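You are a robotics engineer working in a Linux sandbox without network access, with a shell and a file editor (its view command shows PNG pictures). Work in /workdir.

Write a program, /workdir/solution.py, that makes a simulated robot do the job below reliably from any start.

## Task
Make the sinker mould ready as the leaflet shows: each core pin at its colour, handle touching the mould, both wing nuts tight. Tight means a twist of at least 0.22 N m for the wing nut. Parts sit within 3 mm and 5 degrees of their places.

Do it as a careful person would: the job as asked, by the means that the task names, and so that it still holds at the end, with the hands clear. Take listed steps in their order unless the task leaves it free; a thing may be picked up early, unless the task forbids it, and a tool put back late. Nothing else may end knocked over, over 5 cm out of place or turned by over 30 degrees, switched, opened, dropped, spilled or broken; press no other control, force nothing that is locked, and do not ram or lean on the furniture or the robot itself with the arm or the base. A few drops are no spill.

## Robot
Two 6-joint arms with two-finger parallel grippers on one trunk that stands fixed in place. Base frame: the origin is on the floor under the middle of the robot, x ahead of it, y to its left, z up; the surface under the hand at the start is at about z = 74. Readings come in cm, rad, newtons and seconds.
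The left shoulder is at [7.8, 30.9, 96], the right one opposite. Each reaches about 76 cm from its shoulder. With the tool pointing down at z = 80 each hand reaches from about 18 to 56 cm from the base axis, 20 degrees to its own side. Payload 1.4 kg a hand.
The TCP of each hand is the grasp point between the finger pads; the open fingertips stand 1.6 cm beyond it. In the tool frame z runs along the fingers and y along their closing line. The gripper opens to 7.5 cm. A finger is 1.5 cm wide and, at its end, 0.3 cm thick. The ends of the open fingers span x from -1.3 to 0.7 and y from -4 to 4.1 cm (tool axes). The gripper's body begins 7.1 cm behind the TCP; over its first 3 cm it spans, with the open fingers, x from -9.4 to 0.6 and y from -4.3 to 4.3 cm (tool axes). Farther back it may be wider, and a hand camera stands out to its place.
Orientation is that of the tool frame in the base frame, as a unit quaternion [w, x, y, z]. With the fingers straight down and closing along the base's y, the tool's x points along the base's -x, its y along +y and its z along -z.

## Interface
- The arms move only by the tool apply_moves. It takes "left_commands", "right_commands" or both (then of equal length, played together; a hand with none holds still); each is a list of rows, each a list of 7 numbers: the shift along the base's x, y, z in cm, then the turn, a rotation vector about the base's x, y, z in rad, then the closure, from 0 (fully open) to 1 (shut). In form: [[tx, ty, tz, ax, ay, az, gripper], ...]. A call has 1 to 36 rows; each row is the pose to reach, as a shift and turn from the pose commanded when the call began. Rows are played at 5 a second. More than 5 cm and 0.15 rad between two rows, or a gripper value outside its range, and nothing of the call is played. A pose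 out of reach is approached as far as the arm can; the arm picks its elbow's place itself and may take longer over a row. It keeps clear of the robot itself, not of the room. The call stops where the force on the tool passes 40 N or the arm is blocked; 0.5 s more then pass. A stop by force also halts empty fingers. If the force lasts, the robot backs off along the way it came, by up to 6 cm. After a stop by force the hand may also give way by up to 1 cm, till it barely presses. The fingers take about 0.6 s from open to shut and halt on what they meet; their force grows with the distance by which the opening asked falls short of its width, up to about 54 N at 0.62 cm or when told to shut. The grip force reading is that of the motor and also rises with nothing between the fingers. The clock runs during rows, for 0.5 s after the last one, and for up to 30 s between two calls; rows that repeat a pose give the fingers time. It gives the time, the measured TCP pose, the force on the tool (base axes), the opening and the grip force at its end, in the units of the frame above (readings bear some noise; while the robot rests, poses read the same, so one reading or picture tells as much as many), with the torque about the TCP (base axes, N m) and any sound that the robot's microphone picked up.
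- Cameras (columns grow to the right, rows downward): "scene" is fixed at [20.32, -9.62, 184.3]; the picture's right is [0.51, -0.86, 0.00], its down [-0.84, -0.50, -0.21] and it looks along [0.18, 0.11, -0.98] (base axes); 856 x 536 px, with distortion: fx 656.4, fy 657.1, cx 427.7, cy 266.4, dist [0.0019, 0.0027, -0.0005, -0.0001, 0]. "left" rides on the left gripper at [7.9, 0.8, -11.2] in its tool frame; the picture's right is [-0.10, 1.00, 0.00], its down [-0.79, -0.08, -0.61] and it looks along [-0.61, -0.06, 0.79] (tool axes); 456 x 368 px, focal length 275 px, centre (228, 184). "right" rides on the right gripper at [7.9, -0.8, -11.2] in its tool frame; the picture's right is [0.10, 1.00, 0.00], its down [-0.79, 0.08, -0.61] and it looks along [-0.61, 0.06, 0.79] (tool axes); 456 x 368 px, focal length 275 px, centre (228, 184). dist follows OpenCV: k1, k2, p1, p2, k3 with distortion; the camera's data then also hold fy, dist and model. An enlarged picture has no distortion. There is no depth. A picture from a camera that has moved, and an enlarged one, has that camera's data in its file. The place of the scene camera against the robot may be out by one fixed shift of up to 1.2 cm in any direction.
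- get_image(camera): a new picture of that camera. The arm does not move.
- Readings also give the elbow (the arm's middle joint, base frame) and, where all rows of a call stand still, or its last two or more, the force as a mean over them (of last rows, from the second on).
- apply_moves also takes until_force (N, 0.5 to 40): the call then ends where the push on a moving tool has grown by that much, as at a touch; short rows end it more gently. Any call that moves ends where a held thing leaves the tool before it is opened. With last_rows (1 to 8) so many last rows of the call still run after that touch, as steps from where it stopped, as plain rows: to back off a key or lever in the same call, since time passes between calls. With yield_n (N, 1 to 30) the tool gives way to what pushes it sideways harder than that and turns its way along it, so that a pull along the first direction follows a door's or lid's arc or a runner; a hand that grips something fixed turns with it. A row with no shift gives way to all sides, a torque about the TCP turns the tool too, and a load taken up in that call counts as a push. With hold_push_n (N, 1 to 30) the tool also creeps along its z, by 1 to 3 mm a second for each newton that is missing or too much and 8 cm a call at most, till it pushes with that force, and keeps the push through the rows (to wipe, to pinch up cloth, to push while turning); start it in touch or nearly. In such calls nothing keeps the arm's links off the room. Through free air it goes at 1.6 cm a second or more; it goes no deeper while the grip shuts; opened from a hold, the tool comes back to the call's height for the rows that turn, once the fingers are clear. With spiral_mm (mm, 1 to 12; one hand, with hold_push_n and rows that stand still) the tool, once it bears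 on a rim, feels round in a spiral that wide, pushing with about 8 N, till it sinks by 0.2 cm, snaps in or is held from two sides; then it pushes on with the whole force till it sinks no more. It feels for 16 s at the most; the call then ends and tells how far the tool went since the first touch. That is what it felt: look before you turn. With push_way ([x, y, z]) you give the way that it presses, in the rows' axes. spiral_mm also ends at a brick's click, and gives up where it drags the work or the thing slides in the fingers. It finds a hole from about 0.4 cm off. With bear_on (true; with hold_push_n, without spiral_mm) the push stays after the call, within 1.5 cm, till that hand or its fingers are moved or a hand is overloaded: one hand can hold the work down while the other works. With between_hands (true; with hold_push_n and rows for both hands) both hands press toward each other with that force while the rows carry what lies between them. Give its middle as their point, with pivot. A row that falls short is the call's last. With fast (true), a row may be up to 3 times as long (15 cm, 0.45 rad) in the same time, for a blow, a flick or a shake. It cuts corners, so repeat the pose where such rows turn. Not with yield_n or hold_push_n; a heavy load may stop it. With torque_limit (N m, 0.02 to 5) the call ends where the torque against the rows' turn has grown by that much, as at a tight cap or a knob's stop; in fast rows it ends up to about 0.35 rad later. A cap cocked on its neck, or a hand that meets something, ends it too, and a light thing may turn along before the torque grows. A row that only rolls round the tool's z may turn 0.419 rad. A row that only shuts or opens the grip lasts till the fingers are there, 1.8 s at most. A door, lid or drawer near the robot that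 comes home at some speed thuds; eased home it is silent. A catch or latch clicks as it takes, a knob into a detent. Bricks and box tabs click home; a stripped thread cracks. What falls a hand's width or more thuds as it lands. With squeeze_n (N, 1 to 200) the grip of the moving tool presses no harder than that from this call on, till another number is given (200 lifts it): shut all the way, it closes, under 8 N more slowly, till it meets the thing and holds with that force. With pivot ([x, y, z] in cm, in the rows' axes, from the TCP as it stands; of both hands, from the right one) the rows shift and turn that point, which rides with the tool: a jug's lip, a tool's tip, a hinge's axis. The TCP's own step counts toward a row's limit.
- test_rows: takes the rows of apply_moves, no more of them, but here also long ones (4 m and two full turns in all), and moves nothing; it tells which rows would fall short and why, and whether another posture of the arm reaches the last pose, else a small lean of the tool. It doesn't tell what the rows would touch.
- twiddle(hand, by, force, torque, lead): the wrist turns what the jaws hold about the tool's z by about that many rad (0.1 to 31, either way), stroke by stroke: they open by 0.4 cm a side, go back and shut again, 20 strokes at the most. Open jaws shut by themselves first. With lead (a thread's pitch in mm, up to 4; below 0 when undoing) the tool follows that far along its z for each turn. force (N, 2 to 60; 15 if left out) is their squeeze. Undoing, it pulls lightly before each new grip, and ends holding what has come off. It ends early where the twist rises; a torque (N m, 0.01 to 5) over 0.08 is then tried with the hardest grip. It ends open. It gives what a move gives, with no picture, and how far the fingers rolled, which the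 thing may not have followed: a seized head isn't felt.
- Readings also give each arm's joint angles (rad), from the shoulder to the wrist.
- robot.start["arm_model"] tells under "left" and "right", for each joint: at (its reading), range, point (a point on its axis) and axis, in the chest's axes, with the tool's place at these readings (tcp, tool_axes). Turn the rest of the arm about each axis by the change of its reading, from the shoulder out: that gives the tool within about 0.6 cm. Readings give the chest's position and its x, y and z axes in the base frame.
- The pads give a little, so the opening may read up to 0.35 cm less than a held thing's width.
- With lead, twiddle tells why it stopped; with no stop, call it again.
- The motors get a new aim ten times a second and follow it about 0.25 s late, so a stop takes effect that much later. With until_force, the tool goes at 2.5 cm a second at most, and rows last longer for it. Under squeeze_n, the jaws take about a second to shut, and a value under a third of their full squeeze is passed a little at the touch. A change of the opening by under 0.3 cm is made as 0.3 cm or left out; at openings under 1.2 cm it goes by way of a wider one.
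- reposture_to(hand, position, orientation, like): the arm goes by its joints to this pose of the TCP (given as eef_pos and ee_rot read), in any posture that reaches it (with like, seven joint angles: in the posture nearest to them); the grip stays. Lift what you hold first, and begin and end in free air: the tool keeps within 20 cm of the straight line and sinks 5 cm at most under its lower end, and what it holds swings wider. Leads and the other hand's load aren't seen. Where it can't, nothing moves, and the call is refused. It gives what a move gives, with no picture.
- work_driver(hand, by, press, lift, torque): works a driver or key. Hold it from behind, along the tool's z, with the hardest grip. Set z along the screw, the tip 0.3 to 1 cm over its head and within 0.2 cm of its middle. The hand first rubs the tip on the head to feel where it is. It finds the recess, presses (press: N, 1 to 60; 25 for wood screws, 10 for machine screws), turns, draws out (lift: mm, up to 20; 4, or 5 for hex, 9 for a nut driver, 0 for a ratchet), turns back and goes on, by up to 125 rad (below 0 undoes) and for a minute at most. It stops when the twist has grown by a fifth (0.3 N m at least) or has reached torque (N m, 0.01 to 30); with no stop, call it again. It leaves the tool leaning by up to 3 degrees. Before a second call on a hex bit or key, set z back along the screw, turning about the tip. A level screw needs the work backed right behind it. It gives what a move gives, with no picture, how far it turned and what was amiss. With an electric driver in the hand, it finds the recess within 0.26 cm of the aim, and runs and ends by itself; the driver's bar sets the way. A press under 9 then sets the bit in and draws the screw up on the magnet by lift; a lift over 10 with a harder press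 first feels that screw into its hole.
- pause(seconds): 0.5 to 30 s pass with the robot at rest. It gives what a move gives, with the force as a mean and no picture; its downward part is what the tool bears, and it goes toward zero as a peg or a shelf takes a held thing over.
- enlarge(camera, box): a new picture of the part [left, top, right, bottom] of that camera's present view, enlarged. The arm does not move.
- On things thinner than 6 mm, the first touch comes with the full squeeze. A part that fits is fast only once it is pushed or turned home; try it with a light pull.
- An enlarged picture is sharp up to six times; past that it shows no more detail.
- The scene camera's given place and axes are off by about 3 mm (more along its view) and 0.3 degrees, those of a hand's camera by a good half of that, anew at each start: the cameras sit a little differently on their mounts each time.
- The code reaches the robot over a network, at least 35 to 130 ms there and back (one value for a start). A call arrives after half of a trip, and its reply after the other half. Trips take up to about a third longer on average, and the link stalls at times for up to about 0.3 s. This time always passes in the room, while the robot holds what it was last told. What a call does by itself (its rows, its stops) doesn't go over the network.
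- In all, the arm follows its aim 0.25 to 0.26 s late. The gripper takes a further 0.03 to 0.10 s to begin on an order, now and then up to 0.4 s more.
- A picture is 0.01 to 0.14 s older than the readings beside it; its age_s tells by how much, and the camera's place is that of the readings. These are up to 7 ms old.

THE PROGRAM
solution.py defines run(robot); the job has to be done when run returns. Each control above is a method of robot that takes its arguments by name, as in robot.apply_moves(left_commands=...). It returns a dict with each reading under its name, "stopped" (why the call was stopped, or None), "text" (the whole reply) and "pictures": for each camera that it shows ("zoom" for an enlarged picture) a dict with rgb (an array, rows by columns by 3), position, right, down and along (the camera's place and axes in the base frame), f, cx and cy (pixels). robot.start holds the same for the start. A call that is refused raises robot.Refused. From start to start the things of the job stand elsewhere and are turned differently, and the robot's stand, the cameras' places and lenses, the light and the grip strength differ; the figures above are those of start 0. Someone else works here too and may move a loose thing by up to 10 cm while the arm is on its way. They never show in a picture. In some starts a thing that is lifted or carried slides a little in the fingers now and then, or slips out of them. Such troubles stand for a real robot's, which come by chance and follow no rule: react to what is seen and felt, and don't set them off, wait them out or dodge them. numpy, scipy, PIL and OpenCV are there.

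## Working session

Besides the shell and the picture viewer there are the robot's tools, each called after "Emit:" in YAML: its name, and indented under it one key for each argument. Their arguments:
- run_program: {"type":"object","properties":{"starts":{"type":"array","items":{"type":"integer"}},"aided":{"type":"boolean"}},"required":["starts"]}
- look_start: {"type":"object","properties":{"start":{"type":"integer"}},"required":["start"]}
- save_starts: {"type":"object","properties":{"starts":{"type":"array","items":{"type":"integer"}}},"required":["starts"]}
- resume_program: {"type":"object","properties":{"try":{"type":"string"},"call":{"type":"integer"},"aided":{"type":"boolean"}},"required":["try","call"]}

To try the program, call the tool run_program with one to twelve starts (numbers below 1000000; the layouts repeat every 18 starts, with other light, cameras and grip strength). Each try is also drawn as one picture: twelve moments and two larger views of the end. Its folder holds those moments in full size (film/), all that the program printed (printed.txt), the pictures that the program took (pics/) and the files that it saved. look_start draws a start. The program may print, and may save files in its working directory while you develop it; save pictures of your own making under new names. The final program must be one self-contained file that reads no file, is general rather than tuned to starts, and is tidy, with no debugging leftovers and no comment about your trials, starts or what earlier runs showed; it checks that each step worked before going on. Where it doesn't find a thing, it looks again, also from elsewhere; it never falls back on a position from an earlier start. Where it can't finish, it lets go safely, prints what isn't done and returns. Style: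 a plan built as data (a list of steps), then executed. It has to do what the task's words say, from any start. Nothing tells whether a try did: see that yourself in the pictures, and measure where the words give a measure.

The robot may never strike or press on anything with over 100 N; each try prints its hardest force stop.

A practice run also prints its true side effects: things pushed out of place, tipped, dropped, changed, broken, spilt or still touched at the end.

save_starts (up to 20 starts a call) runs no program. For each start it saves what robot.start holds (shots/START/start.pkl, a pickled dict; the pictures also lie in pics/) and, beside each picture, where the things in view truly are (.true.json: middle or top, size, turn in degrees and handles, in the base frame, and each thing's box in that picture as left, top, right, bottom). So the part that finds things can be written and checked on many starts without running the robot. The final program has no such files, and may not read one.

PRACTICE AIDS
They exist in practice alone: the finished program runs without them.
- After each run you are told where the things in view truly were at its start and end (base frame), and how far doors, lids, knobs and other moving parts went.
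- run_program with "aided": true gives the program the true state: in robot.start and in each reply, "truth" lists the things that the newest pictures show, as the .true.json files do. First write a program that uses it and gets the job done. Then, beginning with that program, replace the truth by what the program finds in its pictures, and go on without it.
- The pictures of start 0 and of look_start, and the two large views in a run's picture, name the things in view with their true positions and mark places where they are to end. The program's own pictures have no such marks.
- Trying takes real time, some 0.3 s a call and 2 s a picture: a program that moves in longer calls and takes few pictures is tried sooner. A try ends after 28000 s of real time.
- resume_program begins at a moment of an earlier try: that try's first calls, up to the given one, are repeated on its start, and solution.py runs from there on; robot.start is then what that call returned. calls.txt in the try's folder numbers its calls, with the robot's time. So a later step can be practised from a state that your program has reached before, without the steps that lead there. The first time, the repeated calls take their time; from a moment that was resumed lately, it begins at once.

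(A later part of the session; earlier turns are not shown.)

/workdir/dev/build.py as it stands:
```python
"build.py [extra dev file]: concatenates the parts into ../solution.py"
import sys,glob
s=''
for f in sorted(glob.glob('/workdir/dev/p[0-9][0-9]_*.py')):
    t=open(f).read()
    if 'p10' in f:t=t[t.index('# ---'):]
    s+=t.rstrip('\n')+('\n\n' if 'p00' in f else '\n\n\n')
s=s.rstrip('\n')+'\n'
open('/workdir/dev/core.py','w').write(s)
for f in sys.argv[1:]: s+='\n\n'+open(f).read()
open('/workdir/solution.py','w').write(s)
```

Emit:
run_program:
  starts: [129,130,131,132,133,134,135,136,137,138,139,140]

```text
start 129: the program ran to its end; ended at 1762 s after 1340 calls; force stops 0; side effects: none; picture: runs/046_start129/film.png
truly, at the start (base frame, cm): sinker mould middle [44.0, -5.6, 77.1], turned -92.0 degrees; blue core pin middle [47.9, 30.2, 76.8], turned -95.0 degrees; red core pin middle [48.2, 33.8, 76.8], turned -95.0 degrees; yellow core pin middle [48.6, 37.4, 76.8], turned -95.0 degrees; red core pin middle [46.9, 19.5, 76.8], turned -95.0 degrees; blue core pin middle [47.6, 26.6, 76.8], turned -95.0 degrees; yellow core pin middle [47.3, 23.1, 76.8], turned -95.0 degrees; brass dowel middle [56.6, 31.6, 76.6], turned 85.0 degrees; brass dowel middle [60.7, 5.6, 75.4], turned 153.0 degrees; mould top middle [58.2, -38.5, 76.9], turned -99.0 degrees; thick washer middle [50.9, -27.2, 76.1], turned 81.0 degrees; thick washer middle [50.1, -32.1, 76.1], turned 81.0 degrees; wing nut middle [36.3, -36.3, 75.0], turned -153.0 degrees; wing nut middle [45.7, -51.4, 75.3], turned 81.0 degrees; pin board middle [49.0, 28.3, 75.5], turned -95.0 degrees; clamp board middle [53.7, -37.8, 75.2], turned -99.0 degrees
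truly, at the end (base frame, cm): sinker mould middle [44.0, -5.6, 77.1], turned -92.0 degrees; blue core pin middle [45.1, 1.8, 77.0], turned -92.0 degrees; red core pin middle [44.8, -7.2, 77.0], turned -92.0 degrees; yellow core pin middle [44.5, -13.2, 77.0], turned -93.0 degrees; red core pin middle [45.0, -1.2, 77.0], turned -93.0 degrees; blue core pin middle [44.6, -10.2, 77.0], turned -92.0 degrees; yellow core pin middle [44.9, -4.2, 77.0], turned -93.0 degrees; brass dowel middle [48.1, 4.0, 76.8], turned 76.0 degrees; brass dowel middle [47.3, -15.6, 76.8], turned 123.0 degrees; mould top middle [46.2, -5.8, 77.7], turned -92.0 degrees; thick washer middle [45.0, -17.1, 78.6], turned 56.0 degrees; thick washer middle [46.0, 5.6, 78.6], turned 115.0 degrees; wing nut middle [45.1, -17.1, 79.8], turned 175.0 degrees; wing nut middle [46.0, 5.7, 79.8], turned -173.0 degrees; clamp board middle [53.7, -37.8, 75.2], turned -99.0 degrees; pin board middle [49.0, 28.3, 75.5], turned -95.0 degrees
The mould is ready.

start 130: the program ran to its end; ended at 1766 s after 1349 calls; force stops 0; side effects: none; picture: runs/046_start130/film.png
truly, at the start (base frame, cm): sinker mould middle [44.4, -5.5, 77.1], turned -99.0 degrees; blue core pin middle [46.9, 25.6, 76.8], turned -87.0 degrees; red core pin middle [46.7, 29.2, 76.8], turned -87.0 degrees; yellow core pin middle [46.5, 32.8, 76.8], turned -87.0 degrees; red core pin middle [47.5, 14.8, 76.8], turned -87.0 degrees; blue core pin middle [47.1, 22.0, 76.8], turned -87.0 degrees; yellow core pin middle [47.3, 18.4, 76.8], turned -87.0 degrees; brass dowel middle [55.3, 28.3, 76.6], turned 93.0 degrees; brass dowel middle [40.8, 12.1, 76.6], turned -24.0 degrees; mould top middle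 [57.9, -39.8, 76.9], turned -93.0 degrees; thick washer middle [49.5, -29.2, 76.1], turned 87.0 degrees; thick washer middle [49.2, -34.2, 76.1], turned 87.0 degrees; wing nut middle [39.5, -38.7, 75.0], turned 76.0 degrees; wing nut middle [50.1, -49.3, 76.2], turned 41.0 degrees; pin board middle [48.3, 23.9, 75.5], turned -87.0 degrees; clamp board middle [53.4, -39.5, 75.2], turned -93.0 degrees
truly, at the end (base frame, cm): sinker mould middle [44.4, -5.5, 77.1], turned -99.0 degrees; blue core pin middle [46.3, 1.9, 77.0], turned -98.0 degrees; red core pin middle [45.0, -7.0, 77.0], turned -98.0 degrees; yellow core pin middle [44.1, -13.0, 77.0], turned -98.0 degrees; red core pin middle [45.9, -1.1, 77.0], turned -98.0 degrees; blue core pin middle [44.5, -10.0, 77.0], turned -98.0 degrees; yellow core pin middle [45.4, -4.1, 77.0], turned -98.0 degrees; brass dowel middle [49.5, 3.7, 76.8], turned 93.0 degrees; brass dowel middle [46.6, -15.7, 76.8], turned -20.0 degrees; mould top middle [46.6, -5.8, 77.7], turned -99.0 degrees; thick washer middle [47.6, 5.6, 78.6], turned 109.0 degrees; thick washer middle [44.1, -16.9, 78.6], turned 141.0 degrees; wing nut middle [44.2, -17.0, 79.8], turned 171.0 degrees; wing nut middle [47.6, 5.6, 79.8], turned 4.0 degrees; clamp board middle [53.4, -39.5, 75.2], turned -93.0 degrees; pin board middle [48.3, 23.9, 75.5], turned -87.0 degrees
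The mould is ready.

start 131: the program ran to its end; ended at 1906 s after 1480 calls; force stops 0; side effects: none; picture: runs/046_start131/film.png
truly, at the start (base frame, cm): sinker mould middle [46.5, -5.7, 77.1], turned -93.0 degrees; blue core pin middle [45.8, 29.0, 76.8], turned -88.0 degrees; red core pin middle [45.7, 32.6, 76.8], turned -88.0 degrees; yellow core pin middle [45.6, 36.2, 76.8], turned -88.0 degrees; red core pin middle [46.2, 18.2, 76.8], turned -88.0 degrees; blue core pin middle [45.9, 25.4, 76.8], turned -88.0 degrees; yellow core pin middle [46.1, 21.8, 76.8], turned -88.0 degrees; brass dowel middle [54.2, 31.5, 76.6], turned 92.0 degrees; brass dowel middle [38.2, 35.5, 76.6], turned -79.0 degrees; mould top middle [54.7, -35.9, 76.9], turned -90.0 degrees; thick washer middle [45.8, -25.9, 76.1], turned 90.0 degrees; thick washer middle [45.8, -30.9, 76.1], turned 90.0 degrees; wing nut middle [39.8, -38.6, 75.0], turned 47.0 degrees; wing nut middle [37.4, -47.9, 75.0], turned -33.0 degrees; clamp board middle [50.2, -35.9, 75.2], turned -90.0 degrees; pin board middle [47.2, 27.2, 75.5], turned -88.0 degrees
truly, at the end (base frame, cm): sinker mould middle [44.3, -5.6, 77.1], turned -94.0 degrees; blue core pin middle [44.8, -10.1, 77.0], turned -94.0 degrees; red core pin middle [45.0, -7.2, 77.0], turned -94.0 degrees; yellow core pin middle [44.5, -13.1, 77.0], turned -94.0 degrees; red core pin middle [45.4, -1.2, 77.0], turned -94.0 degrees; blue core pin middle [45.6, 1.8, 77.0], turned -94.0 degrees; yellow core pin middle [45.2, -4.2, 77.0], turned -94.0 degrees; brass dowel middle [48.7, 3.9, 76.8], turned 97.0 degrees; brass dowel middle [47.3, -15.6, 76.8], turned -127.0 degrees; mould top middle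 [46.4, -5.8, 77.7], turned -94.0 degrees; thick washer middle [46.6, 5.7, 78.6], turned 131.0 degrees; thick washer middle [44.9, -17.0, 78.6], turned 86.0 degrees; wing nut middle [45.0, -17.0, 79.8], turned 2.0 degrees; wing nut middle [46.6, 5.7, 79.8], turned 8.0 degrees; clamp board middle [50.2, -35.9, 75.2], turned -90.0 degrees; pin board middle [47.2, 27.2, 75.5], turned -88.0 degrees
The mould is ready.

start 132: the program ran to its end; ended at 2001 s after 1452 calls; force stops 0; side effects: none; picture: runs/046_start132/film.png
truly, at the start (base frame, cm): sinker mould middle [52.8, 0.0, 77.1], turned -89.0 degrees; blue core pin middle [55.4, 32.2, 76.8], turned -87.0 degrees; red core pin middle [55.2, 35.8, 76.8], turned -87.0 degrees; yellow core pin middle [54.9, 39.4, 76.8], turned -87.0 degrees; red core pin middle [56.0, 21.4, 76.8], turned -87.0 degrees; blue core pin middle [55.6, 28.6, 76.8], turned -87.0 degrees; yellow core pin middle [55.8, 25.0, 76.8], turned -87.0 degrees; brass dowel middle [63.7, 34.9, 76.6], turned 93.0 degrees; brass dowel middle [45.0, 42.7, 75.4], turned 4.0 degrees; mould top middle [59.7, -32.3, 76.9], turned -82.0 degrees; thick washer middle [49.4, -23.5, 76.1], turned 98.0 degrees; thick washer middle [50.1, -28.5, 76.1], turned 98.0 degrees; wing nut middle [44.8, -33.5, 75.0], turned 52.0 degrees; wing nut middle [53.9, -38.4, 76.2], turned 130.0 degrees; clamp board middle [55.2, -32.9, 75.2], turned -82.0 degrees; pin board middle [56.8, 30.5, 75.5], turned -87.0 degrees
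truly, at the end (base frame, cm): sinker mould middle [52.2, 0.1, 77.1], turned -86.0 degrees; blue core pin middle [53.4, -4.4, 77.0], turned -86.0 degrees; red core pin middle [53.2, -1.4, 77.0], turned -87.0 degrees; yellow core pin middle [53.5, -7.3, 77.0], turned -87.0 degrees; red core pin middle [52.8, 4.6, 77.0], turned -86.0 degrees; blue core pin middle [52.6, 7.6, 77.0], turned -86.0 degrees; yellow core pin middle [53.0, 1.6, 77.0], turned -86.0 degrees; brass dowel middle [56.5, -9.5, 76.8], turned 60.0 degrees; mould top middle [54.4, 0.2, 77.7], turned -86.0 degrees; thick washer middle [53.0, 11.5, 78.6], turned 140.0 degrees; thick washer middle [54.3, -11.2, 78.6], turned 139.0 degrees; wing nut middle [54.4, -11.2, 79.8], turned 9.0 degrees; wing nut middle [53.0, 11.5, 79.8], turned -162.0 degrees; clamp board middle [55.2, -32.9, 75.2], turned -82.0 degrees; pin board middle [56.8, 30.5, 75.5], turned -86.0 degrees
The mould is ready.

start 133: the program ran to its end; ended at 1951 s after 1421 calls; force stops 0; side effects: none; picture: runs/046_start133/film.png
truly, at the start (base frame, cm): sinker mould middle [49.8, -0.6, 77.1], turned -83.0 degrees; blue core pin middle [57.3, 35.4, 76.8], turned -94.0 degrees; red core pin middle [57.5, 38.9, 76.8], turned -94.0 degrees; yellow core pin middle [57.8, 42.5, 76.8], turned -94.0 degrees; red core pin middle [56.5, 24.6, 76.8], turned -94.0 degrees; blue core pin middle [57.0, 31.8, 76.8], turned -94.0 degrees; yellow core pin middle [56.8, 28.2, 76.8], turned -94.0 degrees; brass dowel middle [65.9, 37.0, 76.6], turned 86.0 degrees; brass dowel middle [62.4, 45.1, 76.6], turned -152.0 degrees; mould top middle [61.6, -33.2, 76.9], turned -86.0 degrees; thick washer middle [51.9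, -23.9, 76.1], turned 94.0 degrees; thick washer middle [52.3, -28.9, 76.1], turned 94.0 degrees; wing nut middle [42.9, -33.9, 75.0], turned -44.0 degrees; wing nut middle [51.7, -41.3, 76.2], turned 143.0 degrees; clamp board middle [57.1, -33.6, 75.2], turned -86.0 degrees; pin board middle [58.5, 33.5, 75.5], turned -94.0 degrees
truly, at the end (base frame, cm): sinker mould middle [48.9, -0.5, 77.1], turned -86.0 degrees; yellow core pin middle [50.3, -8.0, 77.0], turned -87.0 degrees; blue core pin middle [49.3, 7.0, 77.0], turned -86.0 degrees; brass dowel middle [53.2, -10.1, 76.8], turned 37.0 degrees; mould top middle [51.0, -0.5, 77.7], turned -86.0 degrees; thick washer middle [49.7, 10.9, 78.6], turned 140.0 degrees; thick washer middle [51.1, -11.8, 78.6], turned 93.0 degrees; wing nut middle [51.1, -11.8, 79.8], turned 28.0 degrees; wing nut middle [49.7, 10.9, 79.8], turned -167.0 degrees; clamp board middle [57.1, -33.6, 75.2], turned -86.0 degrees; pin board middle [58.5, 33.5, 75.5], turned -94.0 degrees
The mould is ready.

start 134: the program ran to its end; ended at 2027 s after 1495 calls; force stops 0; side effects: none; picture: runs/046_start134/film.png
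truly, at the start (base frame, cm): sinker mould middle [54.5, 4.5, 77.1], turned -93.0 degrees; blue core pin middle [53.5, 39.1, 76.8], turned -88.0 degrees; red core pin middle [53.4, 42.7, 76.8], turned -88.0 degrees; yellow core pin middle [53.3, 46.3, 76.8], turned -88.0 degrees; red core pin middle [53.8, 28.3, 76.8], turned -88.0 degrees; blue core pin middle [53.6, 35.5, 76.8], turned -88.0 degrees; yellow core pin middle [53.7, 31.9, 76.8], turned -88.0 degrees; brass dowel middle [61.9, 41.6, 76.6], turned 92.0 degrees; brass dowel middle [64.6, 9.2, 75.4], turned -52.0 degrees; mould top middle [56.1, -27.7, 76.9], turned -65.0 degrees; thick washer middle [43.7, -22.5, 76.1], turned 115.0 degrees; thick washer middle [45.9, -27.0, 76.1], turned 115.0 degrees; wing nut middle [47.5, -32.9, 76.2], turned -54.0 degrees; wing nut middle [52.3, -47.3, 74.8], turned -170.0 degrees; clamp board middle [52.1, -29.6, 75.2], turned -65.0 degrees; pin board middle [54.9, 37.4, 75.5], turned -88.0 degrees
truly, at the end (base frame, cm): sinker mould middle [54.2, 4.4, 77.1], turned -83.0 degrees; blue core pin middle [54.2, 11.9, 77.0], turned -83.0 degrees; red core pin middle [55.3, 3.0, 77.0], turned -83.0 degrees; yellow core pin middle [56.1, -2.9, 77.0], turned -83.0 degrees; red core pin middle [54.6, 9.0, 77.0], turned -83.0 degrees; blue core pin middle [55.7, 0.1, 77.0], turned -83.0 degrees; yellow core pin middle [54.9, 6.0, 77.0], turned -83.0 degrees; brass dowel middle [56.6, 14.6, 76.8], turned 84.0 degrees; brass dowel middle [59.2, -4.8, 76.8], turned -71.0 degrees; mould top middle [56.4, 4.6, 77.7], turned -83.0 degrees; thick washer middle [54.3, 15.9, 78.6], turned 171.0 degrees; thick washer middle [57.1, -6.7, 78.6], turned -172.0 degrees;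 wing nut middle [54.3, 15.9, 79.8], turned 2.0 degrees; wing nut middle [57.2, -6.7, 79.8], turned -53.0 degrees; pin board middle [54.9, 37.4, 75.5], turned -88.0 degrees; clamp board middle [52.1, -29.6, 75.2], turned -65.0 degrees
The mould is ready.

start 135: the program ran to its end; ended at 2031 s after 1449 calls; force stops 0; side effects: none; picture: runs/046_start135/film.png
truly, at the start (base frame, cm): sinker mould middle [50.7, -3.3, 77.1], turned -88.0 degrees; blue core pin middle [52.1, 29.1, 76.8], turned -94.0 degrees; red core pin middle [52.3, 32.7, 76.8], turned -94.0 degrees; yellow core pin middle [52.6, 36.3, 76.8], turned -94.0 degrees; red core pin middle [51.4, 18.4, 76.8], turned -94.0 degrees; blue core pin middle [51.8, 25.5, 76.8], turned -94.0 degrees; yellow core pin middle [51.6, 21.9, 76.8], turned -94.0 degrees; brass dowel middle [60.7, 30.8, 76.6], turned 86.0 degrees; brass dowel middle [40.3, 14.3, 75.4], turned -152.0 degrees; mould top middle [54.9, -34.0, 76.9], turned -87.0 degrees; thick washer middle [45.4, -24.5, 76.1], turned 93.0 degrees; thick washer middle [45.7, -29.5, 76.1], turned 93.0 degrees; wing nut middle [46.1, -36.5, 76.2], turned -87.0 degrees; wing nut middle [48.2, -55.2, 75.0], turned 15.0 degrees; clamp board middle [50.4, -34.2, 75.2], turned -87.0 degrees; pin board middle [53.3, 27.2, 75.5], turned -94.0 degrees
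truly, at the end (base frame, cm): sinker mould middle [50.4, -2.9, 77.1], turned -92.0 degrees; blue core pin middle [51.5, 4.6, 77.0], turned -92.0 degrees; red core pin middle [51.2, -4.4, 77.0], turned -92.0 degrees; yellow core pin middle [51.1, -10.4, 77.0], turned -92.0 degrees; red core pin middle [51.4, 1.6, 77.0], turned -92.0 degrees; blue core pin middle [51.2, -7.4, 77.0], turned -92.0 degrees; yellow core pin middle [51.3, -1.4, 77.0], turned -92.0 degrees; brass dowel middle [53.8, -12.8, 76.8], turned 41.0 degrees; brass dowel middle [54.4, 6.8, 76.8], turned 167.0 degrees; mould top middle [52.5, -3.0, 77.7], turned -92.0 degrees; thick washer middle [52.2, 8.5, 78.6], turned 134.0 degrees; thick washer middle [51.6, -14.3, 78.6], turned 89.0 degrees; wing nut middle [51.6, -14.3, 79.8], turned -17.0 degrees; wing nut middle [52.2, 8.5, 79.8], turned 10.0 degrees; clamp board middle [50.4, -34.2, 75.2], turned -87.0 degrees; pin board middle [53.3, 27.2, 75.5], turned -94.0 degrees
The mould is ready.

start 136: the program ran to its end; ended at 1856 s after 1419 calls; force stops 0; side effects: none; picture: runs/046_start136/film.png
truly, at the start (base frame, cm): sinker mould middle [49.2, -5.2, 77.1], turned -92.0 degrees; blue core pin middle [51.0, 27.3, 76.8], turned -79.0 degrees; red core pin middle [50.3, 30.8, 76.8], turned -79.0 degrees; yellow core pin middle [49.6, 34.3, 76.8], turned -79.0 degrees; red core pin middle [53.1, 16.7, 76.8], turned -79.0 degrees; blue core pin middle [51.7, 23.7, 76.8], turned -79.0 degrees; yellow core pin middle [52.4, 20.2, 76.8], turned -79.0 degrees; brass dowel middle [58.9, 31.1, 76.6], turned 101.0 degrees; brass dowel middle [48.4, 13.0, 76.6], turned 48.0 degrees; mould top middle [57.5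, -36.0, 76.9], turned -94.0 degrees; thick washer middle [49.3, -25.4, 76.1], turned 86.0 degrees; thick washer middle [48.9, -30.4, 76.1], turned 86.0 degrees; wing nut middle [39.6, -35.8, 75.0], turned 131.0 degrees; pin board middle [52.6, 25.8, 75.5], turned -79.0 degrees; clamp board middle [53.0, -35.7, 75.2], turned -94.0 degrees
truly, at the end (base frame, cm): sinker mould middle [47.6, -4.9, 77.1], turned -94.0 degrees; blue core pin middle [48.1, -9.4, 77.0], turned -94.0 degrees; red core pin middle [48.3, -6.5, 77.0], turned -94.0 degrees; yellow core pin middle [47.9, -12.4, 77.0], turned -94.0 degrees; red core pin middle [48.8, -0.5, 77.0], turned -94.0 degrees; blue core pin middle [49.0, 2.5, 77.0], turned -94.0 degrees; yellow core pin middle [48.5, -3.5, 77.0], turned -94.0 degrees; brass dowel middle [50.5, -14.9, 76.8], turned 51.0 degrees; brass dowel middle [52.0, 4.6, 76.8], turned -61.0 degrees; mould top middle [49.6, -5.0, 77.7], turned -94.0 degrees; thick washer middle [49.9, 6.3, 78.6], turned 118.0 degrees; thick washer middle [48.3, -16.3, 78.6], turned 116.0 degrees; wing nut middle [49.9, 6.4, 79.8], turned -171.0 degrees; wing nut middle [48.2, -16.4, 79.8], turned 163.0 degrees; clamp board middle [53.0, -35.7, 75.2], turned -94.0 degrees; pin board middle [52.6, 25.7, 75.5], turned -79.0 degrees
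The mould is ready.

start 137: the program ran to its end; ended at 1869 s after 1386 calls; force stops 0; side effects: none; picture: runs/046_start137/film.png
truly, at the start (base frame, cm): sinker mould middle [50.6, -4.8, 77.1], turned -85.0 degrees; blue core pin middle [51.8, 26.6, 76.8], turned -86.0 degrees; red core pin middle [51.5, 30.2, 76.8], turned -86.0 degrees; yellow core pin middle [51.3, 33.8, 76.8], turned -86.0 degrees; red core pin middle [52.6, 15.8, 76.8], turned -86.0 degrees; blue core pin middle [52.1, 23.0, 76.8], turned -86.0 degrees; yellow core pin middle [52.3, 19.4, 76.8], turned -86.0 degrees; brass dowel middle [60.1, 29.4, 76.6], turned 94.0 degrees; brass dowel middle [38.6, 21.6, 75.4], turned -25.0 degrees; mould top middle [52.7, -35.7, 76.9], turned -71.0 degrees; thick washer middle [40.9, -29.1, 76.1], turned 109.0 degrees; thick washer middle [42.5, -33.8, 76.1], turned 109.0 degrees; wing nut middle [38.9, -42.8, 75.0], turned 29.0 degrees; wing nut middle [45.4, -48.0, 76.2], turned -47.0 degrees; clamp board middle [48.4, -37.1, 75.2], turned -71.0 degrees; pin board middle [53.2, 24.9, 75.5], turned -86.0 degrees
truly, at the end (base frame, cm): sinker mould middle [50.9, -4.5, 77.1], turned -89.0 degrees; blue core pin middle [51.8, -9.0, 77.0], turned -89.0 degrees; red core pin middle [51.8, -6.0, 77.0], turned -89.0 degrees; yellow core pin middle [51.8, -12.0, 77.0], turned -89.0 degrees; red core pin middle [51.7, 0.0, 77.0], turned -89.0 degrees; blue core pin middle [51.6, 3.0, 77.0], turned -89.0 degrees; yellow core pin middle [51.7, -3.0, 77.0], turned -89.0 degrees; brass dowel middle [54.8, -14.3, 76.8], turned 34.0 degrees; brass dowel middle [54.5, 5.3, 76.8], turned -56.0 degrees; mould top middle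 [53.1, -4.6, 77.7], turned -89.0 degrees; thick washer middle [52.6, -15.9, 78.6], turned 151.0 degrees; thick washer middle [52.3, 6.9, 78.6], turned 150.0 degrees; wing nut middle [52.6, -15.9, 79.8], turned -2.0 degrees; wing nut middle [52.3, 6.9, 79.8], turned 13.0 degrees; clamp board middle [48.1, -37.6, 75.2], turned -72.0 degrees; pin board middle [53.2, 24.9, 75.5], turned -86.0 degrees
The mould is ready.

start 138: the program ran to its end; ended at 1901 s after 1436 calls; force stops 0; side effects: none; picture: runs/046_start138/film.png
truly, at the start (base frame, cm): sinker mould middle [55.6, -0.4, 77.1], turned -90.0 degrees; blue core pin middle [55.9, 33.2, 76.8], turned -86.0 degrees; red core pin middle [55.7, 36.8, 76.8], turned -86.0 degrees; yellow core pin middle [55.4, 40.4, 76.8], turned -86.0 degrees; red core pin middle [56.7, 22.4, 76.8], turned -86.0 degrees; blue core pin middle [56.2, 29.6, 76.8], turned -86.0 degrees; yellow core pin middle [56.4, 26.0, 76.8], turned -86.0 degrees; brass dowel middle [64.3, 36.0, 76.6], turned 94.0 degrees; brass dowel middle [65.5, -5.5, 75.4], turned 73.0 degrees; mould top middle [60.1, -34.1, 76.9], turned -86.0 degrees; thick washer middle [50.4, -24.8, 76.1], turned 94.0 degrees; thick washer middle [50.8, -29.8, 76.1], turned 94.0 degrees; wing nut middle [46.0, -36.3, 75.3], turned 19.0 degrees; wing nut middle [51.9, -39.6, 76.2], turned 70.0 degrees; pin board middle [57.3, 31.5, 75.5], turned -86.0 degrees; clamp board middle [55.6, -34.4, 75.2], turned -86.0 degrees
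truly, at the end (base frame, cm): sinker mould middle [55.2, 0.1, 77.1], turned -93.0 degrees; blue core pin middle [56.5, 7.5, 77.0], turned -93.0 degrees; red core pin middle [56.3, 4.5, 77.0], turned -93.0 degrees; yellow core pin middle [55.7, -7.5, 77.0], turned -93.0 degrees; red core pin middle [56.0, -1.5, 77.0], turned -93.0 degrees; blue core pin middle [55.8, -4.5, 77.0], turned -93.0 degrees; yellow core pin middle [56.2, 1.5, 77.0], turned -93.0 degrees; brass dowel middle [59.5, 9.6, 76.8], turned 30.0 degrees; brass dowel middle [58.4, -9.9, 76.8], turned 15.0 degrees; mould top middle [57.3, -0.1, 77.7], turned -93.0 degrees; thick washer middle [57.3, 11.3, 78.6], turned 134.0 degrees; thick washer middle [56.0, -11.4, 78.6], turned 86.0 degrees; wing nut middle [56.1, -11.4, 79.8], turned 73.0 degrees; wing nut middle [57.3, 11.4, 79.8], turned 25.0 degrees; clamp board middle [55.6, -34.4, 75.2], turned -86.0 degrees; pin board middle [57.3, 31.5, 75.5], turned -86.0 degrees
The mould is ready.

start 139: the program ran to its end; ended at 1467 s after 1075 calls; force stops 0; side effects: none; picture: runs/046_start139/film.png
truly, at the start (base frame, cm): sinker mould middle [61.6, -11.3, 77.1], turned -88.0 degrees; blue core pin middle [59.8, 21.9, 76.8], turned -89.0 degrees; red core pin middle [59.7, 25.5, 76.8], turned -89.0 degrees; yellow core pin middle [59.6, 29.1, 76.8], turned -89.0 degrees; red core pin middle [60.0, 11.1, 76.8], turned -89.0 degrees; blue core pin middle [59.8, 18.3, 76.8], turned -89.0 degrees; yellow core pin middle [59.9, 14.7, 76.8], turned -89.0 degrees; brass dowel middle [68.2, 24.3, 76.6], turned 91.0 degrees; brass dowel middle [47.3, 14.0, 75.4], turned -101.0 degrees; mould top middle [65.7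, -42.8, 76.9], turned -91.0 degrees; thick washer middle [56.9, -32.6, 76.1], turned 89.0 degrees; thick washer middle [56.8, -37.6, 76.1], turned 89.0 degrees; wing nut middle [48.8, -41.7, 75.0], turned -166.0 degrees; wing nut middle [52.8, -55.3, 76.2], turned -88.0 degrees; clamp board middle [61.2, -42.7, 75.2], turned -91.0 degrees; pin board middle [61.1, 20.1, 75.5], turned -89.0 degrees
truly, at the end (base frame, cm): sinker mould middle [44.8, -11.9, 77.1], turned -88.0 degrees; blue core pin middle [45.7, -16.4, 77.0], turned -89.0 degrees; red core pin middle [45.5, -7.4, 77.0], turned -89.0 degrees; yellow core pin middle [45.6, -10.4, 77.0], turned -89.0 degrees; red core pin middle [45.7, -13.4, 77.0], turned -88.0 degrees; blue core pin middle [45.4, -4.4, 77.0], turned -89.0 degrees; yellow core pin middle [45.8, -19.4, 77.0], turned -88.0 degrees; brass dowel middle [48.8, -21.6, 76.8], turned 35.0 degrees; brass dowel middle [48.2, -2.0, 76.8], turned -141.0 degrees; mould top middle [47.0, -11.9, 77.7], turned -88.0 degrees; thick washer middle [52.6, -31.7, 76.1], turned 96.0 degrees; thick washer middle [53.2, -36.6, 76.1], turned 84.0 degrees; wing nut middle [51.6, -54.7, 76.2], turned -80.0 degrees; clamp board middle [58.1, -41.1, 75.2], turned -84.0 degrees
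clamp board in its place: the clamp board could not be found
sliding the clamp board: it is not where it was
clamp board in its place: the clamp board could not be found
left washer on its stud: neither arm can bring the washer to its place
left washer on its stud: neither arm can bring the washer to its place
left washer on its stud: neither arm can bring the washer to its place
left washer on its stud: neither arm can bring the washer to its place
left washer on its stud: neither arm can bring the washer to its place
left washer on its stud: neither arm can bring the washer to its place
left washer on its stud: neither arm can bring the washer to its place
Not done: clamp board in its place; left washer on its stud; right washer on its stud; left nut on its stud; right nut on its stud; left nut tight; right nut tight; mould in its place

start 140: the program ran to its end; ended at 1901 s after 1463 calls; force stops 0; side effects: none; picture: runs/046_start140/film.png
truly, at the start (base frame, cm): sinker mould middle [48.4, -4.5, 77.1], turned -85.0 degrees; blue core pin middle [46.8, 25.4, 76.8], turned -89.0 degrees; red core pin middle [46.7, 29.0, 76.8], turned -89.0 degrees; yellow core pin middle [46.7, 32.6, 76.8], turned -89.0 degrees; red core pin middle [47.0, 14.6, 76.8], turned -89.0 degrees; blue core pin middle [46.9, 21.8, 76.8], turned -89.0 degrees; yellow core pin middle [47.0, 18.2, 76.8], turned -89.0 degrees; brass dowel middle [55.3, 27.7, 76.6], turned 91.0 degrees; brass dowel middle [37.2, 3.1, 75.4], turned 25.0 degrees; mould top middle [55.9, -36.2, 76.9], turned -89.0 degrees; thick washer middle [46.7, -26.3, 76.1], turned 91.0 degrees; thick washer middle [46.8, -31.3, 76.1], turned 91.0 degrees; wing nut middle [45.3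, -35.9, 76.2], turned 48.0 degrees; wing nut middle [49.8, -50.7, 75.0], turned -167.0 degrees; clamp board middle [51.4, -36.2, 75.2], turned -89.0 degrees; pin board middle [48.2, 23.6, 75.5], turned -89.0 degrees
truly, at the end (base frame, cm): sinker mould middle [47.2, -5.0, 77.1], turned -80.0 degrees; blue core pin middle [46.8, 2.5, 77.0], turned -80.0 degrees; red core pin middle [47.3, -0.4, 77.0], turned -80.0 degrees; yellow core pin middle [49.3, -12.3, 77.0], turned -80.0 degrees; red core pin middle [48.3, -6.3, 77.0], turned -80.0 degrees; blue core pin middle [48.8, -9.3, 77.0], turned -80.0 degrees; yellow core pin middle [47.8, -3.4, 77.0], turned -81.0 degrees; brass dowel middle [49.3, 5.3, 76.8], turned 111.0 degrees; brass dowel middle [52.5, -14.0, 76.8], turned -24.0 degrees; mould top middle [49.4, -4.7, 77.7], turned -80.0 degrees; thick washer middle [46.8, 6.5, 78.6], turned 145.0 degrees; thick washer middle [50.6, -16.0, 78.6], turned 70.0 degrees; wing nut middle [46.8, 6.5, 79.8], turned 20.0 degrees; wing nut middle [50.6, -16.0, 79.8], turned -33.0 degrees; clamp board middle [51.4, -36.2, 75.2], turned -89.0 degrees; pin board middle [48.2, 23.6, 75.5], turned -89.0 degrees
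The mould is ready.
```

View /workdir/runs/046_start139/film.png

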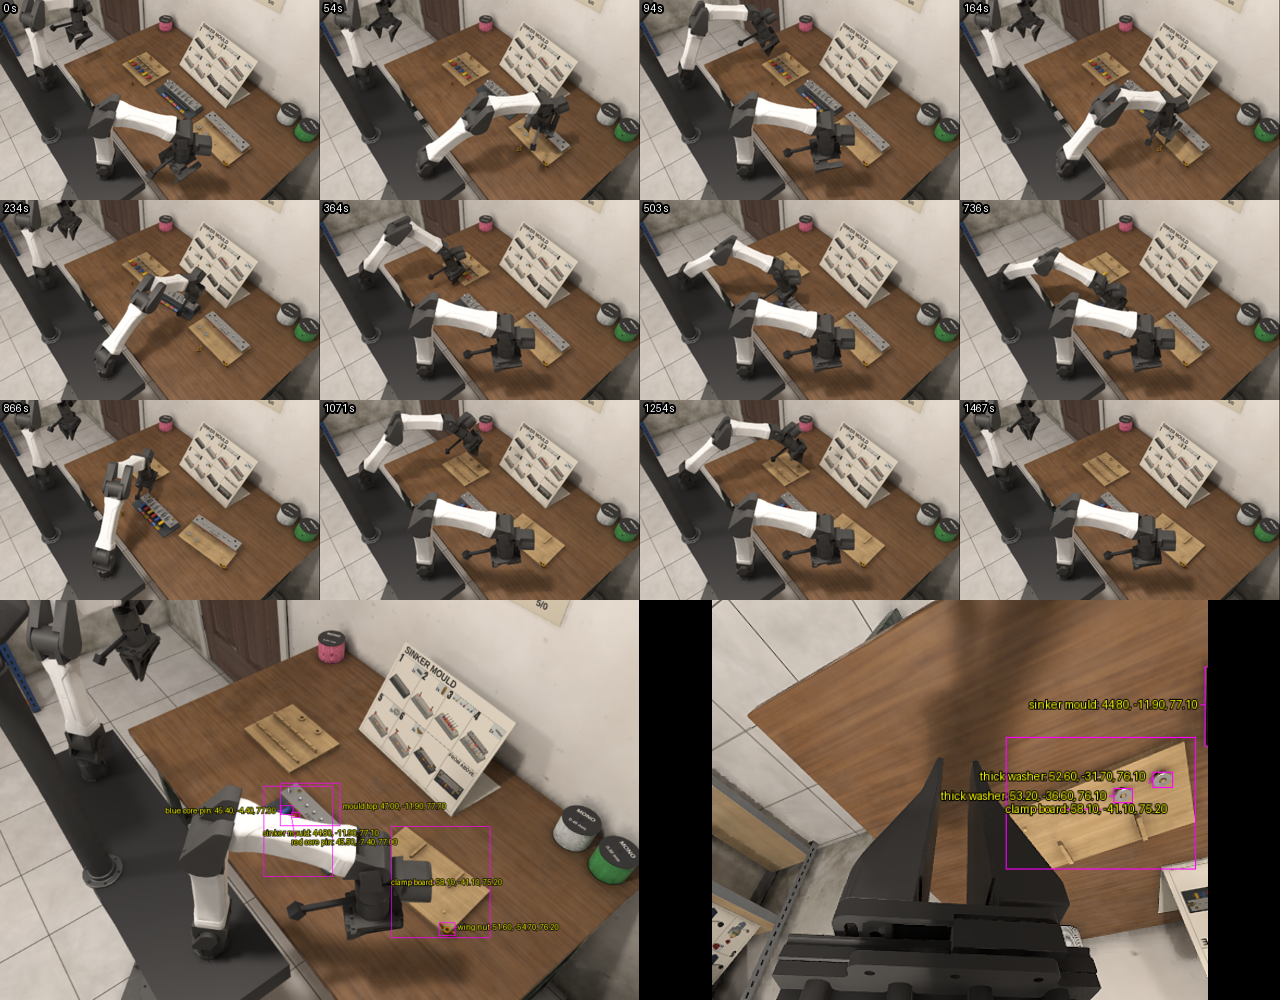

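View /workdir/runs/046_start133/film.png

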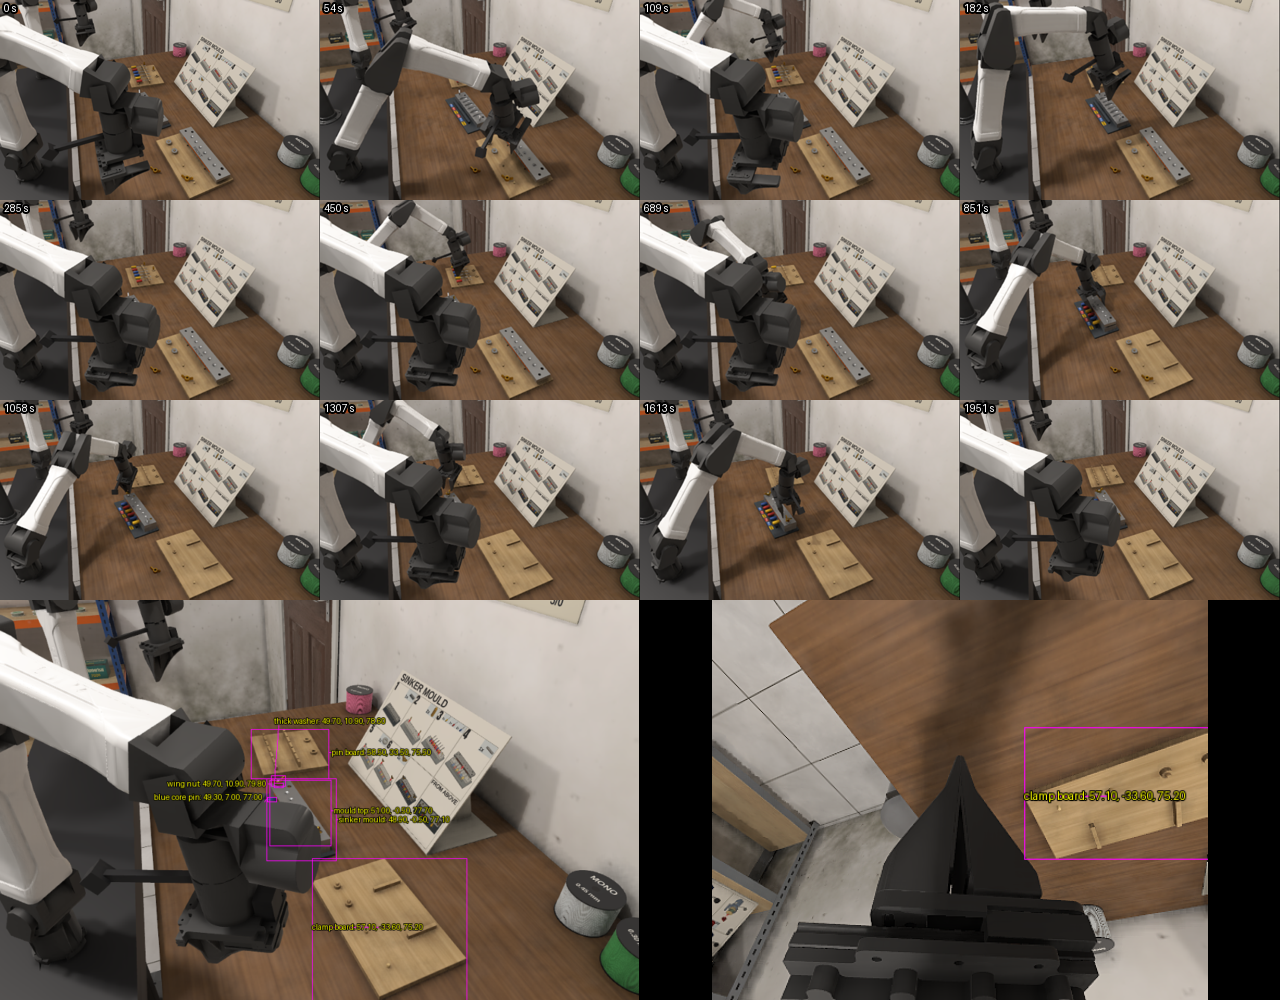

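```bash
cd /workdir/dev; python build.py xr.py
```

```text
(no output)
```

Emit:
run_program:
  starts: [139,157,175,141]
  aided: true

```text
start 139: the program ran to its end; ended at 2247 s after 1698 calls; force stops 0; side effects: none; picture: runs/047_start139/film.png
truly, at the start (base frame, cm): sinker mould middle [61.6, -11.3, 77.1], turned -88.0 degrees; blue core pin middle [59.8, 21.9, 76.8], turned -89.0 degrees; red core pin middle [59.7, 25.5, 76.8], turned -89.0 degrees; yellow core pin middle [59.6, 29.1, 76.8], turned -89.0 degrees; red core pin middle [60.0, 11.1, 76.8], turned -89.0 degrees; blue core pin middle [59.8, 18.3, 76.8], turned -89.0 degrees; yellow core pin middle [59.9, 14.7, 76.8], turned -89.0 degrees; brass dowel middle [68.2, 24.3, 76.6], turned 91.0 degrees; brass dowel middle [47.3, 14.0, 75.4], turned -101.0 degrees; mould top middle [65.7, -42.8, 76.9], turned -91.0 degrees; thick washer middle [56.9, -32.6, 76.1], turned 89.0 degrees; thick washer middle [56.8, -37.6, 76.1], turned 89.0 degrees; wing nut middle [48.8, -41.7, 75.0], turned -166.0 degrees; wing nut middle [52.8, -55.3, 76.2], turned -88.0 degrees; clamp board middle [61.2, -42.7, 75.2], turned -91.0 degrees; pin board middle [61.1, 20.1, 75.5], turned -89.0 degrees
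truly, at the end (base frame, cm): sinker mould middle [61.6, -11.1, 77.1], turned -82.0 degrees; blue core pin middle [63.1, -15.4, 77.0], turned -83.0 degrees; red core pin middle [61.8, -6.5, 77.0], turned -82.0 degrees; yellow core pin middle [62.2, -9.5, 77.0], turned -82.0 degrees; red core pin middle [62.6, -12.4, 77.0], turned -82.0 degrees; blue core pin middle [61.4, -3.6, 77.0], turned -81.0 degrees; yellow core pin middle [63.5, -18.4, 77.0], turned -82.0 degrees; brass dowel middle [66.6, -20.3, 76.8], turned 42.0 degrees; brass dowel middle [63.8, -0.9, 76.8], turned -138.0 degrees; mould top middle [63.7, -10.8, 77.7], turned -82.0 degrees; thick washer middle [61.4, 0.3, 78.6], turned 128.0 degrees; thick washer middle [64.6, -22.3, 78.6], turned 117.0 degrees; wing nut middle [61.4, 0.4, 79.8], turned -175.0 degrees; wing nut middle [64.6, -22.2, 79.8], turned -40.0 degrees; clamp board middle [59.6, -42.5, 75.2], turned -91.0 degrees
calls 1698 real 1589 s cpu 109
[1698 1589s] The mould is ready.

start 157: the program ran to its end; ended at 2328 s after 1682 calls; force stops 0; side effects: none; picture: runs/047_start157/film.png
truly, at the start (base frame, cm): sinker mould middle [61.6, -11.3, 77.1], turned -88.0 degrees; blue core pin middle [59.8, 21.9, 76.8], turned -89.0 degrees; red core pin middle [59.7, 25.5, 76.8], turned -89.0 degrees; yellow core pin middle [59.6, 29.1, 76.8], turned -89.0 degrees; red core pin middle [60.0, 11.1, 76.8], turned -89.0 degrees; blue core pin middle [59.8, 18.3, 76.8], turned -89.0 degrees; yellow core pin middle [59.9, 14.7, 76.8], turned -89.0 degrees; brass dowel middle [68.2, 24.3, 76.6], turned 91.0 degrees; brass dowel middle [47.3, 14.0, 75.4], turned -101.0 degrees; mould top middle [65.7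, -42.8, 76.9], turned -91.0 degrees; thick washer middle [56.9, -32.6, 76.1], turned 89.0 degrees; thick washer middle [56.8, -37.6, 76.1], turned 89.0 degrees; wing nut middle [48.8, -41.7, 75.0], turned -166.0 degrees; wing nut middle [52.8, -55.3, 76.2], turned -88.0 degrees; clamp board middle [61.2, -42.7, 75.2], turned -91.0 degrees
truly, at the end (base frame, cm): sinker mould middle [61.9, -11.0, 77.1], turned -87.0 degrees; blue core pin middle [62.9, -15.4, 77.0], turned -88.0 degrees; red core pin middle [62.6, -6.5, 77.0], turned -88.0 degrees; yellow core pin middle [62.7, -9.4, 77.0], turned -88.0 degrees; red core pin middle [62.9, -12.4, 77.0], turned -88.0 degrees; blue core pin middle [62.5, -3.5, 77.0], turned -87.0 degrees; yellow core pin middle [63.1, -18.4, 77.0], turned -88.0 degrees; brass dowel middle [66.0, -20.6, 76.8], turned 37.0 degrees; brass dowel middle [65.1, -1.1, 76.8], turned -144.0 degrees; mould top middle [64.0, -10.9, 77.7], turned -88.0 degrees; thick washer middle [63.8, -22.3, 78.6], turned 64.0 degrees; thick washer middle [62.9, 0.4, 78.6], turned 133.0 degrees; wing nut middle [62.9, 0.5, 79.8], turned 178.0 degrees; wing nut middle [63.9, -22.3, 79.8], turned -43.0 degrees; clamp board middle [59.6, -41.6, 75.2], turned -89.0 degrees
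calls 1682 real 1638 s cpu 103
[1682 1637s] The mould is ready.

start 175: the program ran to its end; ended at 2222 s after 1680 calls; force stops 1, the hardest at 40 N; side effects: none; picture: runs/047_start175/film.png
truly, at the start (base frame, cm): sinker mould middle [61.6, -11.3, 77.1], turned -88.0 degrees; blue core pin middle [59.8, 21.9, 76.8], turned -89.0 degrees; red core pin middle [59.7, 25.5, 76.8], turned -89.0 degrees; yellow core pin middle [59.6, 29.1, 76.8], turned -89.0 degrees; red core pin middle [60.0, 11.1, 76.8], turned -89.0 degrees; blue core pin middle [59.8, 18.3, 76.8], turned -89.0 degrees; yellow core pin middle [59.9, 14.7, 76.8], turned -89.0 degrees; brass dowel middle [68.2, 24.3, 76.6], turned 91.0 degrees; brass dowel middle [47.3, 14.0, 75.4], turned -101.0 degrees; mould top middle [65.7, -42.8, 76.9], turned -91.0 degrees; thick washer middle [56.9, -32.6, 76.1], turned 89.0 degrees; thick washer middle [56.8, -37.6, 76.1], turned 89.0 degrees; wing nut middle [48.8, -41.7, 75.0], turned -166.0 degrees; wing nut middle [52.8, -55.3, 76.2], turned -88.0 degrees; pin board middle [61.1, 20.1, 75.5], turned -89.0 degrees
truly, at the end (base frame, cm): sinker mould middle [61.9, -10.4, 77.1], turned -84.0 degrees; blue core pin middle [61.9, -2.9, 77.0], turned -83.0 degrees; red core pin middle [62.3, -5.9, 77.0], turned -83.0 degrees; yellow core pin middle [62.6, -8.9, 77.0], turned -83.0 degrees; red core pin middle [62.9, -11.8, 77.0], turned -84.0 degrees; blue core pin middle [63.3, -14.8, 77.0], turned -84.0 degrees; yellow core pin middle [63.6, -17.8, 77.0], turned -84.0 degrees; brass dowel middle [66.6, -19.7, 76.8], turned 63.0 degrees; mould top middle [64.1, -10.2, 77.7], turned -84.0 degrees; thick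 washer middle [62.1, 1.1, 78.6], turned 126.0 degrees; thick washer middle [64.6, -21.6, 78.6], turned 112.0 degrees; wing nut middle [62.1, 1.1, 79.8], turned -174.0 degrees; wing nut middle [64.6, -21.6, 79.8], turned -36.0 degrees; clamp board middle [59.8, -43.0, 75.2], turned -90.0 degrees
calls 1680 real 1576 s cpu 106
[1680 1576s] The mould is ready.

start 141: the program ran to its end; ended at 2090 s after 1505 calls; force stops 0; side effects: none; picture: runs/047_start141/film.png
truly, at the start (base frame, cm): sinker mould middle [55.1, 1.3, 77.1], turned -92.0 degrees; blue core pin middle [54.6, 34.9, 76.8], turned -113.0 degrees; red core pin middle [56.0, 38.2, 76.8], turned -113.0 degrees; yellow core pin middle [57.4, 41.5, 76.8], turned -113.0 degrees; red core pin middle [50.3, 24.9, 76.8], turned -113.0 degrees; blue core pin middle [53.2, 31.6, 76.8], turned -113.0 degrees; yellow core pin middle [51.8, 28.3, 76.8], turned -113.0 degrees; brass dowel middle [63.3, 33.6, 76.6], turned 67.0 degrees; brass dowel middle [41.1, 14.3, 75.4], turned -88.0 degrees; mould top middle [63.5, -28.5, 76.9], turned -89.0 degrees; thick washer middle [54.3, -18.7, 76.1], turned 91.0 degrees; thick washer middle [54.4, -23.7, 76.1], turned 91.0 degrees; wing nut middle [47.9, -26.3, 74.9], turned 81.0 degrees; clamp board middle [59.0, -28.6, 75.2], turned -89.0 degrees; pin board middle [55.1, 32.7, 75.5], turned -113.0 degrees
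truly, at the end (base frame, cm): sinker mould middle [54.0, 1.1, 77.1], turned -88.0 degrees; blue core pin middle [54.6, 8.6, 77.0], turned -88.0 degrees; red core pin middle [54.9, -0.3, 77.0], turned -88.0 degrees; yellow core pin middle [55.1, -6.3, 77.0], turned -89.0 degrees; red core pin middle [54.7, 5.6, 77.0], turned -88.0 degrees; blue core pin middle [55.0, -3.3, 77.0], turned -88.0 degrees; yellow core pin middle [54.8, 2.6, 77.0], turned -88.0 degrees; brass dowel middle [58.0, -8.5, 76.8], turned 13.0 degrees; mould top middle [56.0, 1.2, 77.7], turned -88.0 degrees; thick washer middle [55.8, -10.3, 78.6], turned 62.0 degrees; thick washer middle [55.1, 12.5, 78.6], turned 121.0 degrees; wing nut middle [55.8, -10.2, 79.8], turned 31.0 degrees; wing nut middle [55.1, 12.6, 79.8], turned 25.0 degrees; pin board middle [55.1, 32.7, 75.5], turned -113.0 degrees; clamp board middle [59.0, -28.6, 75.2], turned -89.0 degrees
calls 1505 real 1503 s cpu 95
[1505 1503s] The mould is ready.
```

```bash
cd /workdir/dev; ./S 047 | grep -v UNSETT | cut -c1-250; grep -h "clamp board" ../runs/047_start139/log.txt | grep -v "fix clamp board left" | awk -F'[][ ]' '$2>640 && $2<900' | cut -c1-150 | head -70; ls ../runs/046_start139 | head
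```

```text
== 047_start139 1698 calls 1589s
  (rec3) 111:mw (SURP4,drag4,check4) 210:ld 258:rd 
   341:mw 341:1 
   423:2 477:3 
   548:4 591:5 
   644:6 
   728:tw (set_d1,SURP1,drag1,check1) 779:to 
   869:cb (SURP2,drag2,check2) 899:lw 953:rw 993:ln 
   1060:rn 1118:lnT 
   (take_3) 
   (take_11,tq2) 1345:rnT (take_14,tq2) 1554:mi 
  1565 apply_moves stopped in row 4 (right hand): the arm was blocked (hand on something outside); the commanded 
   (SURP4,drag4,check4) 
  1698 The mould is ready.
== 047_start141 1505 calls 1503s
  (rec3) 111:mw (SURP2,drag2,check2) 156:ld 213:rd 
   292:mw (SURP2,drag2,check2) 331:1 383:2 
   436:3 493:4 540:5 590:6 
   656:tw 656:to 
   (regri1) 759:cb 759:lw 
   837:rw 877:ln 925:rn 
   (set_d1) 1021:lnT (take_14,tq2) 1211:rnT (take_14,tq2) 1410:mi 
  1426 apply_moves stopped in row 4 (left hand): the arm was blocked (hand on something outside); the commanded p
   (SURP2,drag2,check2) 
  1505 The mould is ready.
== 047_start157 1682 calls 1637s
  (rec3) 111:mw (SURP4,drag4,check4) 206:ld (touch1) 
   295:rd 
   373:mw 373:1 
   450:2 510:3 
   588:4 637:5 677:6 742:tw (set_d1,SURP1,drag1,check1) 794:to 877:cb (SURP1,drag1,check1) 893:lw 
   953:rw 999:ln 
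   1064:rn 1126:lnT (take_14,tq2) 1343:rnT (take_14,tq2) 1554:mi (SURP3,drag3,check3) 
  1682 The mould is ready.
== 047_start175 1680 calls 1576s
  (rec3) 111:mw (SURP4,drag4,check4) 208:ld 
   290:rd 
   364:mw 364:1 419:2 476:3 544:4 590:5 644:6 703:tw 
   (set_d1,SURP1,drag1,check1) 759:to (regri1) 873:cb (SURP1,drag1,check1) 888:lw 938:rw 
   999:ln 
   1066:rn 
   1135:lnT (take_14,tq2) 1344:rnT (take_14,tq2) 1551:mi 
  1561 apply_moves stopped in row 4 (right hand): the force on the tool passed its limit at 40 N (the readings ar
   (SURP4,drag4,check4) 
  1680 The mould is ready.
[732 643s]   fix clamp board right q 1.00 n 64 [-0.01 -0.26 -0.02] [-0.12 -0.05 -0.23]
[736 645s]   fix clamp board right q 1.00 n 52 [ 0.02 -0.06 -0.  ] [-0.06 -0.02 -0.01]
[739 647s]   fix clamp board right q 1.00 n 41 [0.04 0.03 0.07] [-0.06 -0.05  0.08]
[748 654s]   fix clamp board right q 1.00 n 66 [ 0.03 -0.06  0.02] [-0.07 -0.03 -0.01]
[763 669s]   fix clamp board right q 0.97 n 91 [0.05 0.31 0.17] [0.01 0.09 0.23]
[773 682s] < drag right clamp board [-5.  -4.5  2.1] [-6.    0.01 -0.  ] play 0.0 lean 16 -> [ 56.09 -40.58] -81 F [-0.7  0.4  0.4] 
[779 686s]   fix clamp board right q 1.00 n 99 [ 0.21  0.33 -0.13] [0.06 0.08 1.23]
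[779 686s]   fix clamp board right q 1.00 n 100 [ 0.   -0.   -0.02] [0.01 0.02 0.01]
[780 687s]   fix clamp board right q 1.00 n 100 [ 0.   -0.   -0.02] [ 0.01  0.02 -0.  ]
[811 711s]   fix clamp board right none 29
[814 713s]   fix clamp board right none 24
[817 715s]   fix clamp board right none 13
[823 719s]   fix clamp board right none 27
[857 761s]   fix clamp board right none 32
[859 763s]   fix clamp board right none 0
[861 765s]   fix clamp board right q 1.00 n 54 [-0.14  0.02 -0.06] [ 0.01 -0.01  0.04]
[869 769s] CHECKPOINT before clamp board in its place
[871 771s]   fix clamp board right q 1.00 n 100 [-0.09 -0.08 -0.14] [ 0.13  0.21 -0.24]
[877 778s] < drag right clamp board [-10.   -8.5   0.6] [ 5.12 -0.    0.  ] play 0.8 lean 34 -> [ 60.18 -41.58] -88 F [-2.5 -1.2  4.5] 
[882 783s]   fix clamp board right none 126
[882 783s]   fix clamp board right none 126
[884 785s]   fix clamp board right none 115
[884 785s]   fix clamp board right none 115
[886 787s]   fix clamp board right q 0.90 n 65 [-2.17  1.21 -0.01] [-0.01  0.08  2.78]
[886 787s]   fix clamp board right q 0.99 n 68 [-0.  0.  0.] [-0.01  0.01  0.  ]
[888 789s]   fix clamp board right q 1.00 n 90 [-0.04 -0.06 -0.11] [ 0.09  0.16 -0.21]
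[894 794s] < drag right clamp board [-10.   -8.5   0.6] [ 2.75 -0.    0.  ] play 0.7 lean 35 -> [ 60.15 -41.22] -90 F [-0.8 -0.2  0.5] 
[899 798s]   fix clamp board right q 0.99 n 127 [-0.34  0.32  0.02] [-0.04  0.04  0.11]
[899 798s]   fix clamp board right q 1.00 n 127 [-0.  0.  0.] [-0.01  0.02 -0.  ]
calls.txt
film
film.png
pics
printed.txt
solution.py
```

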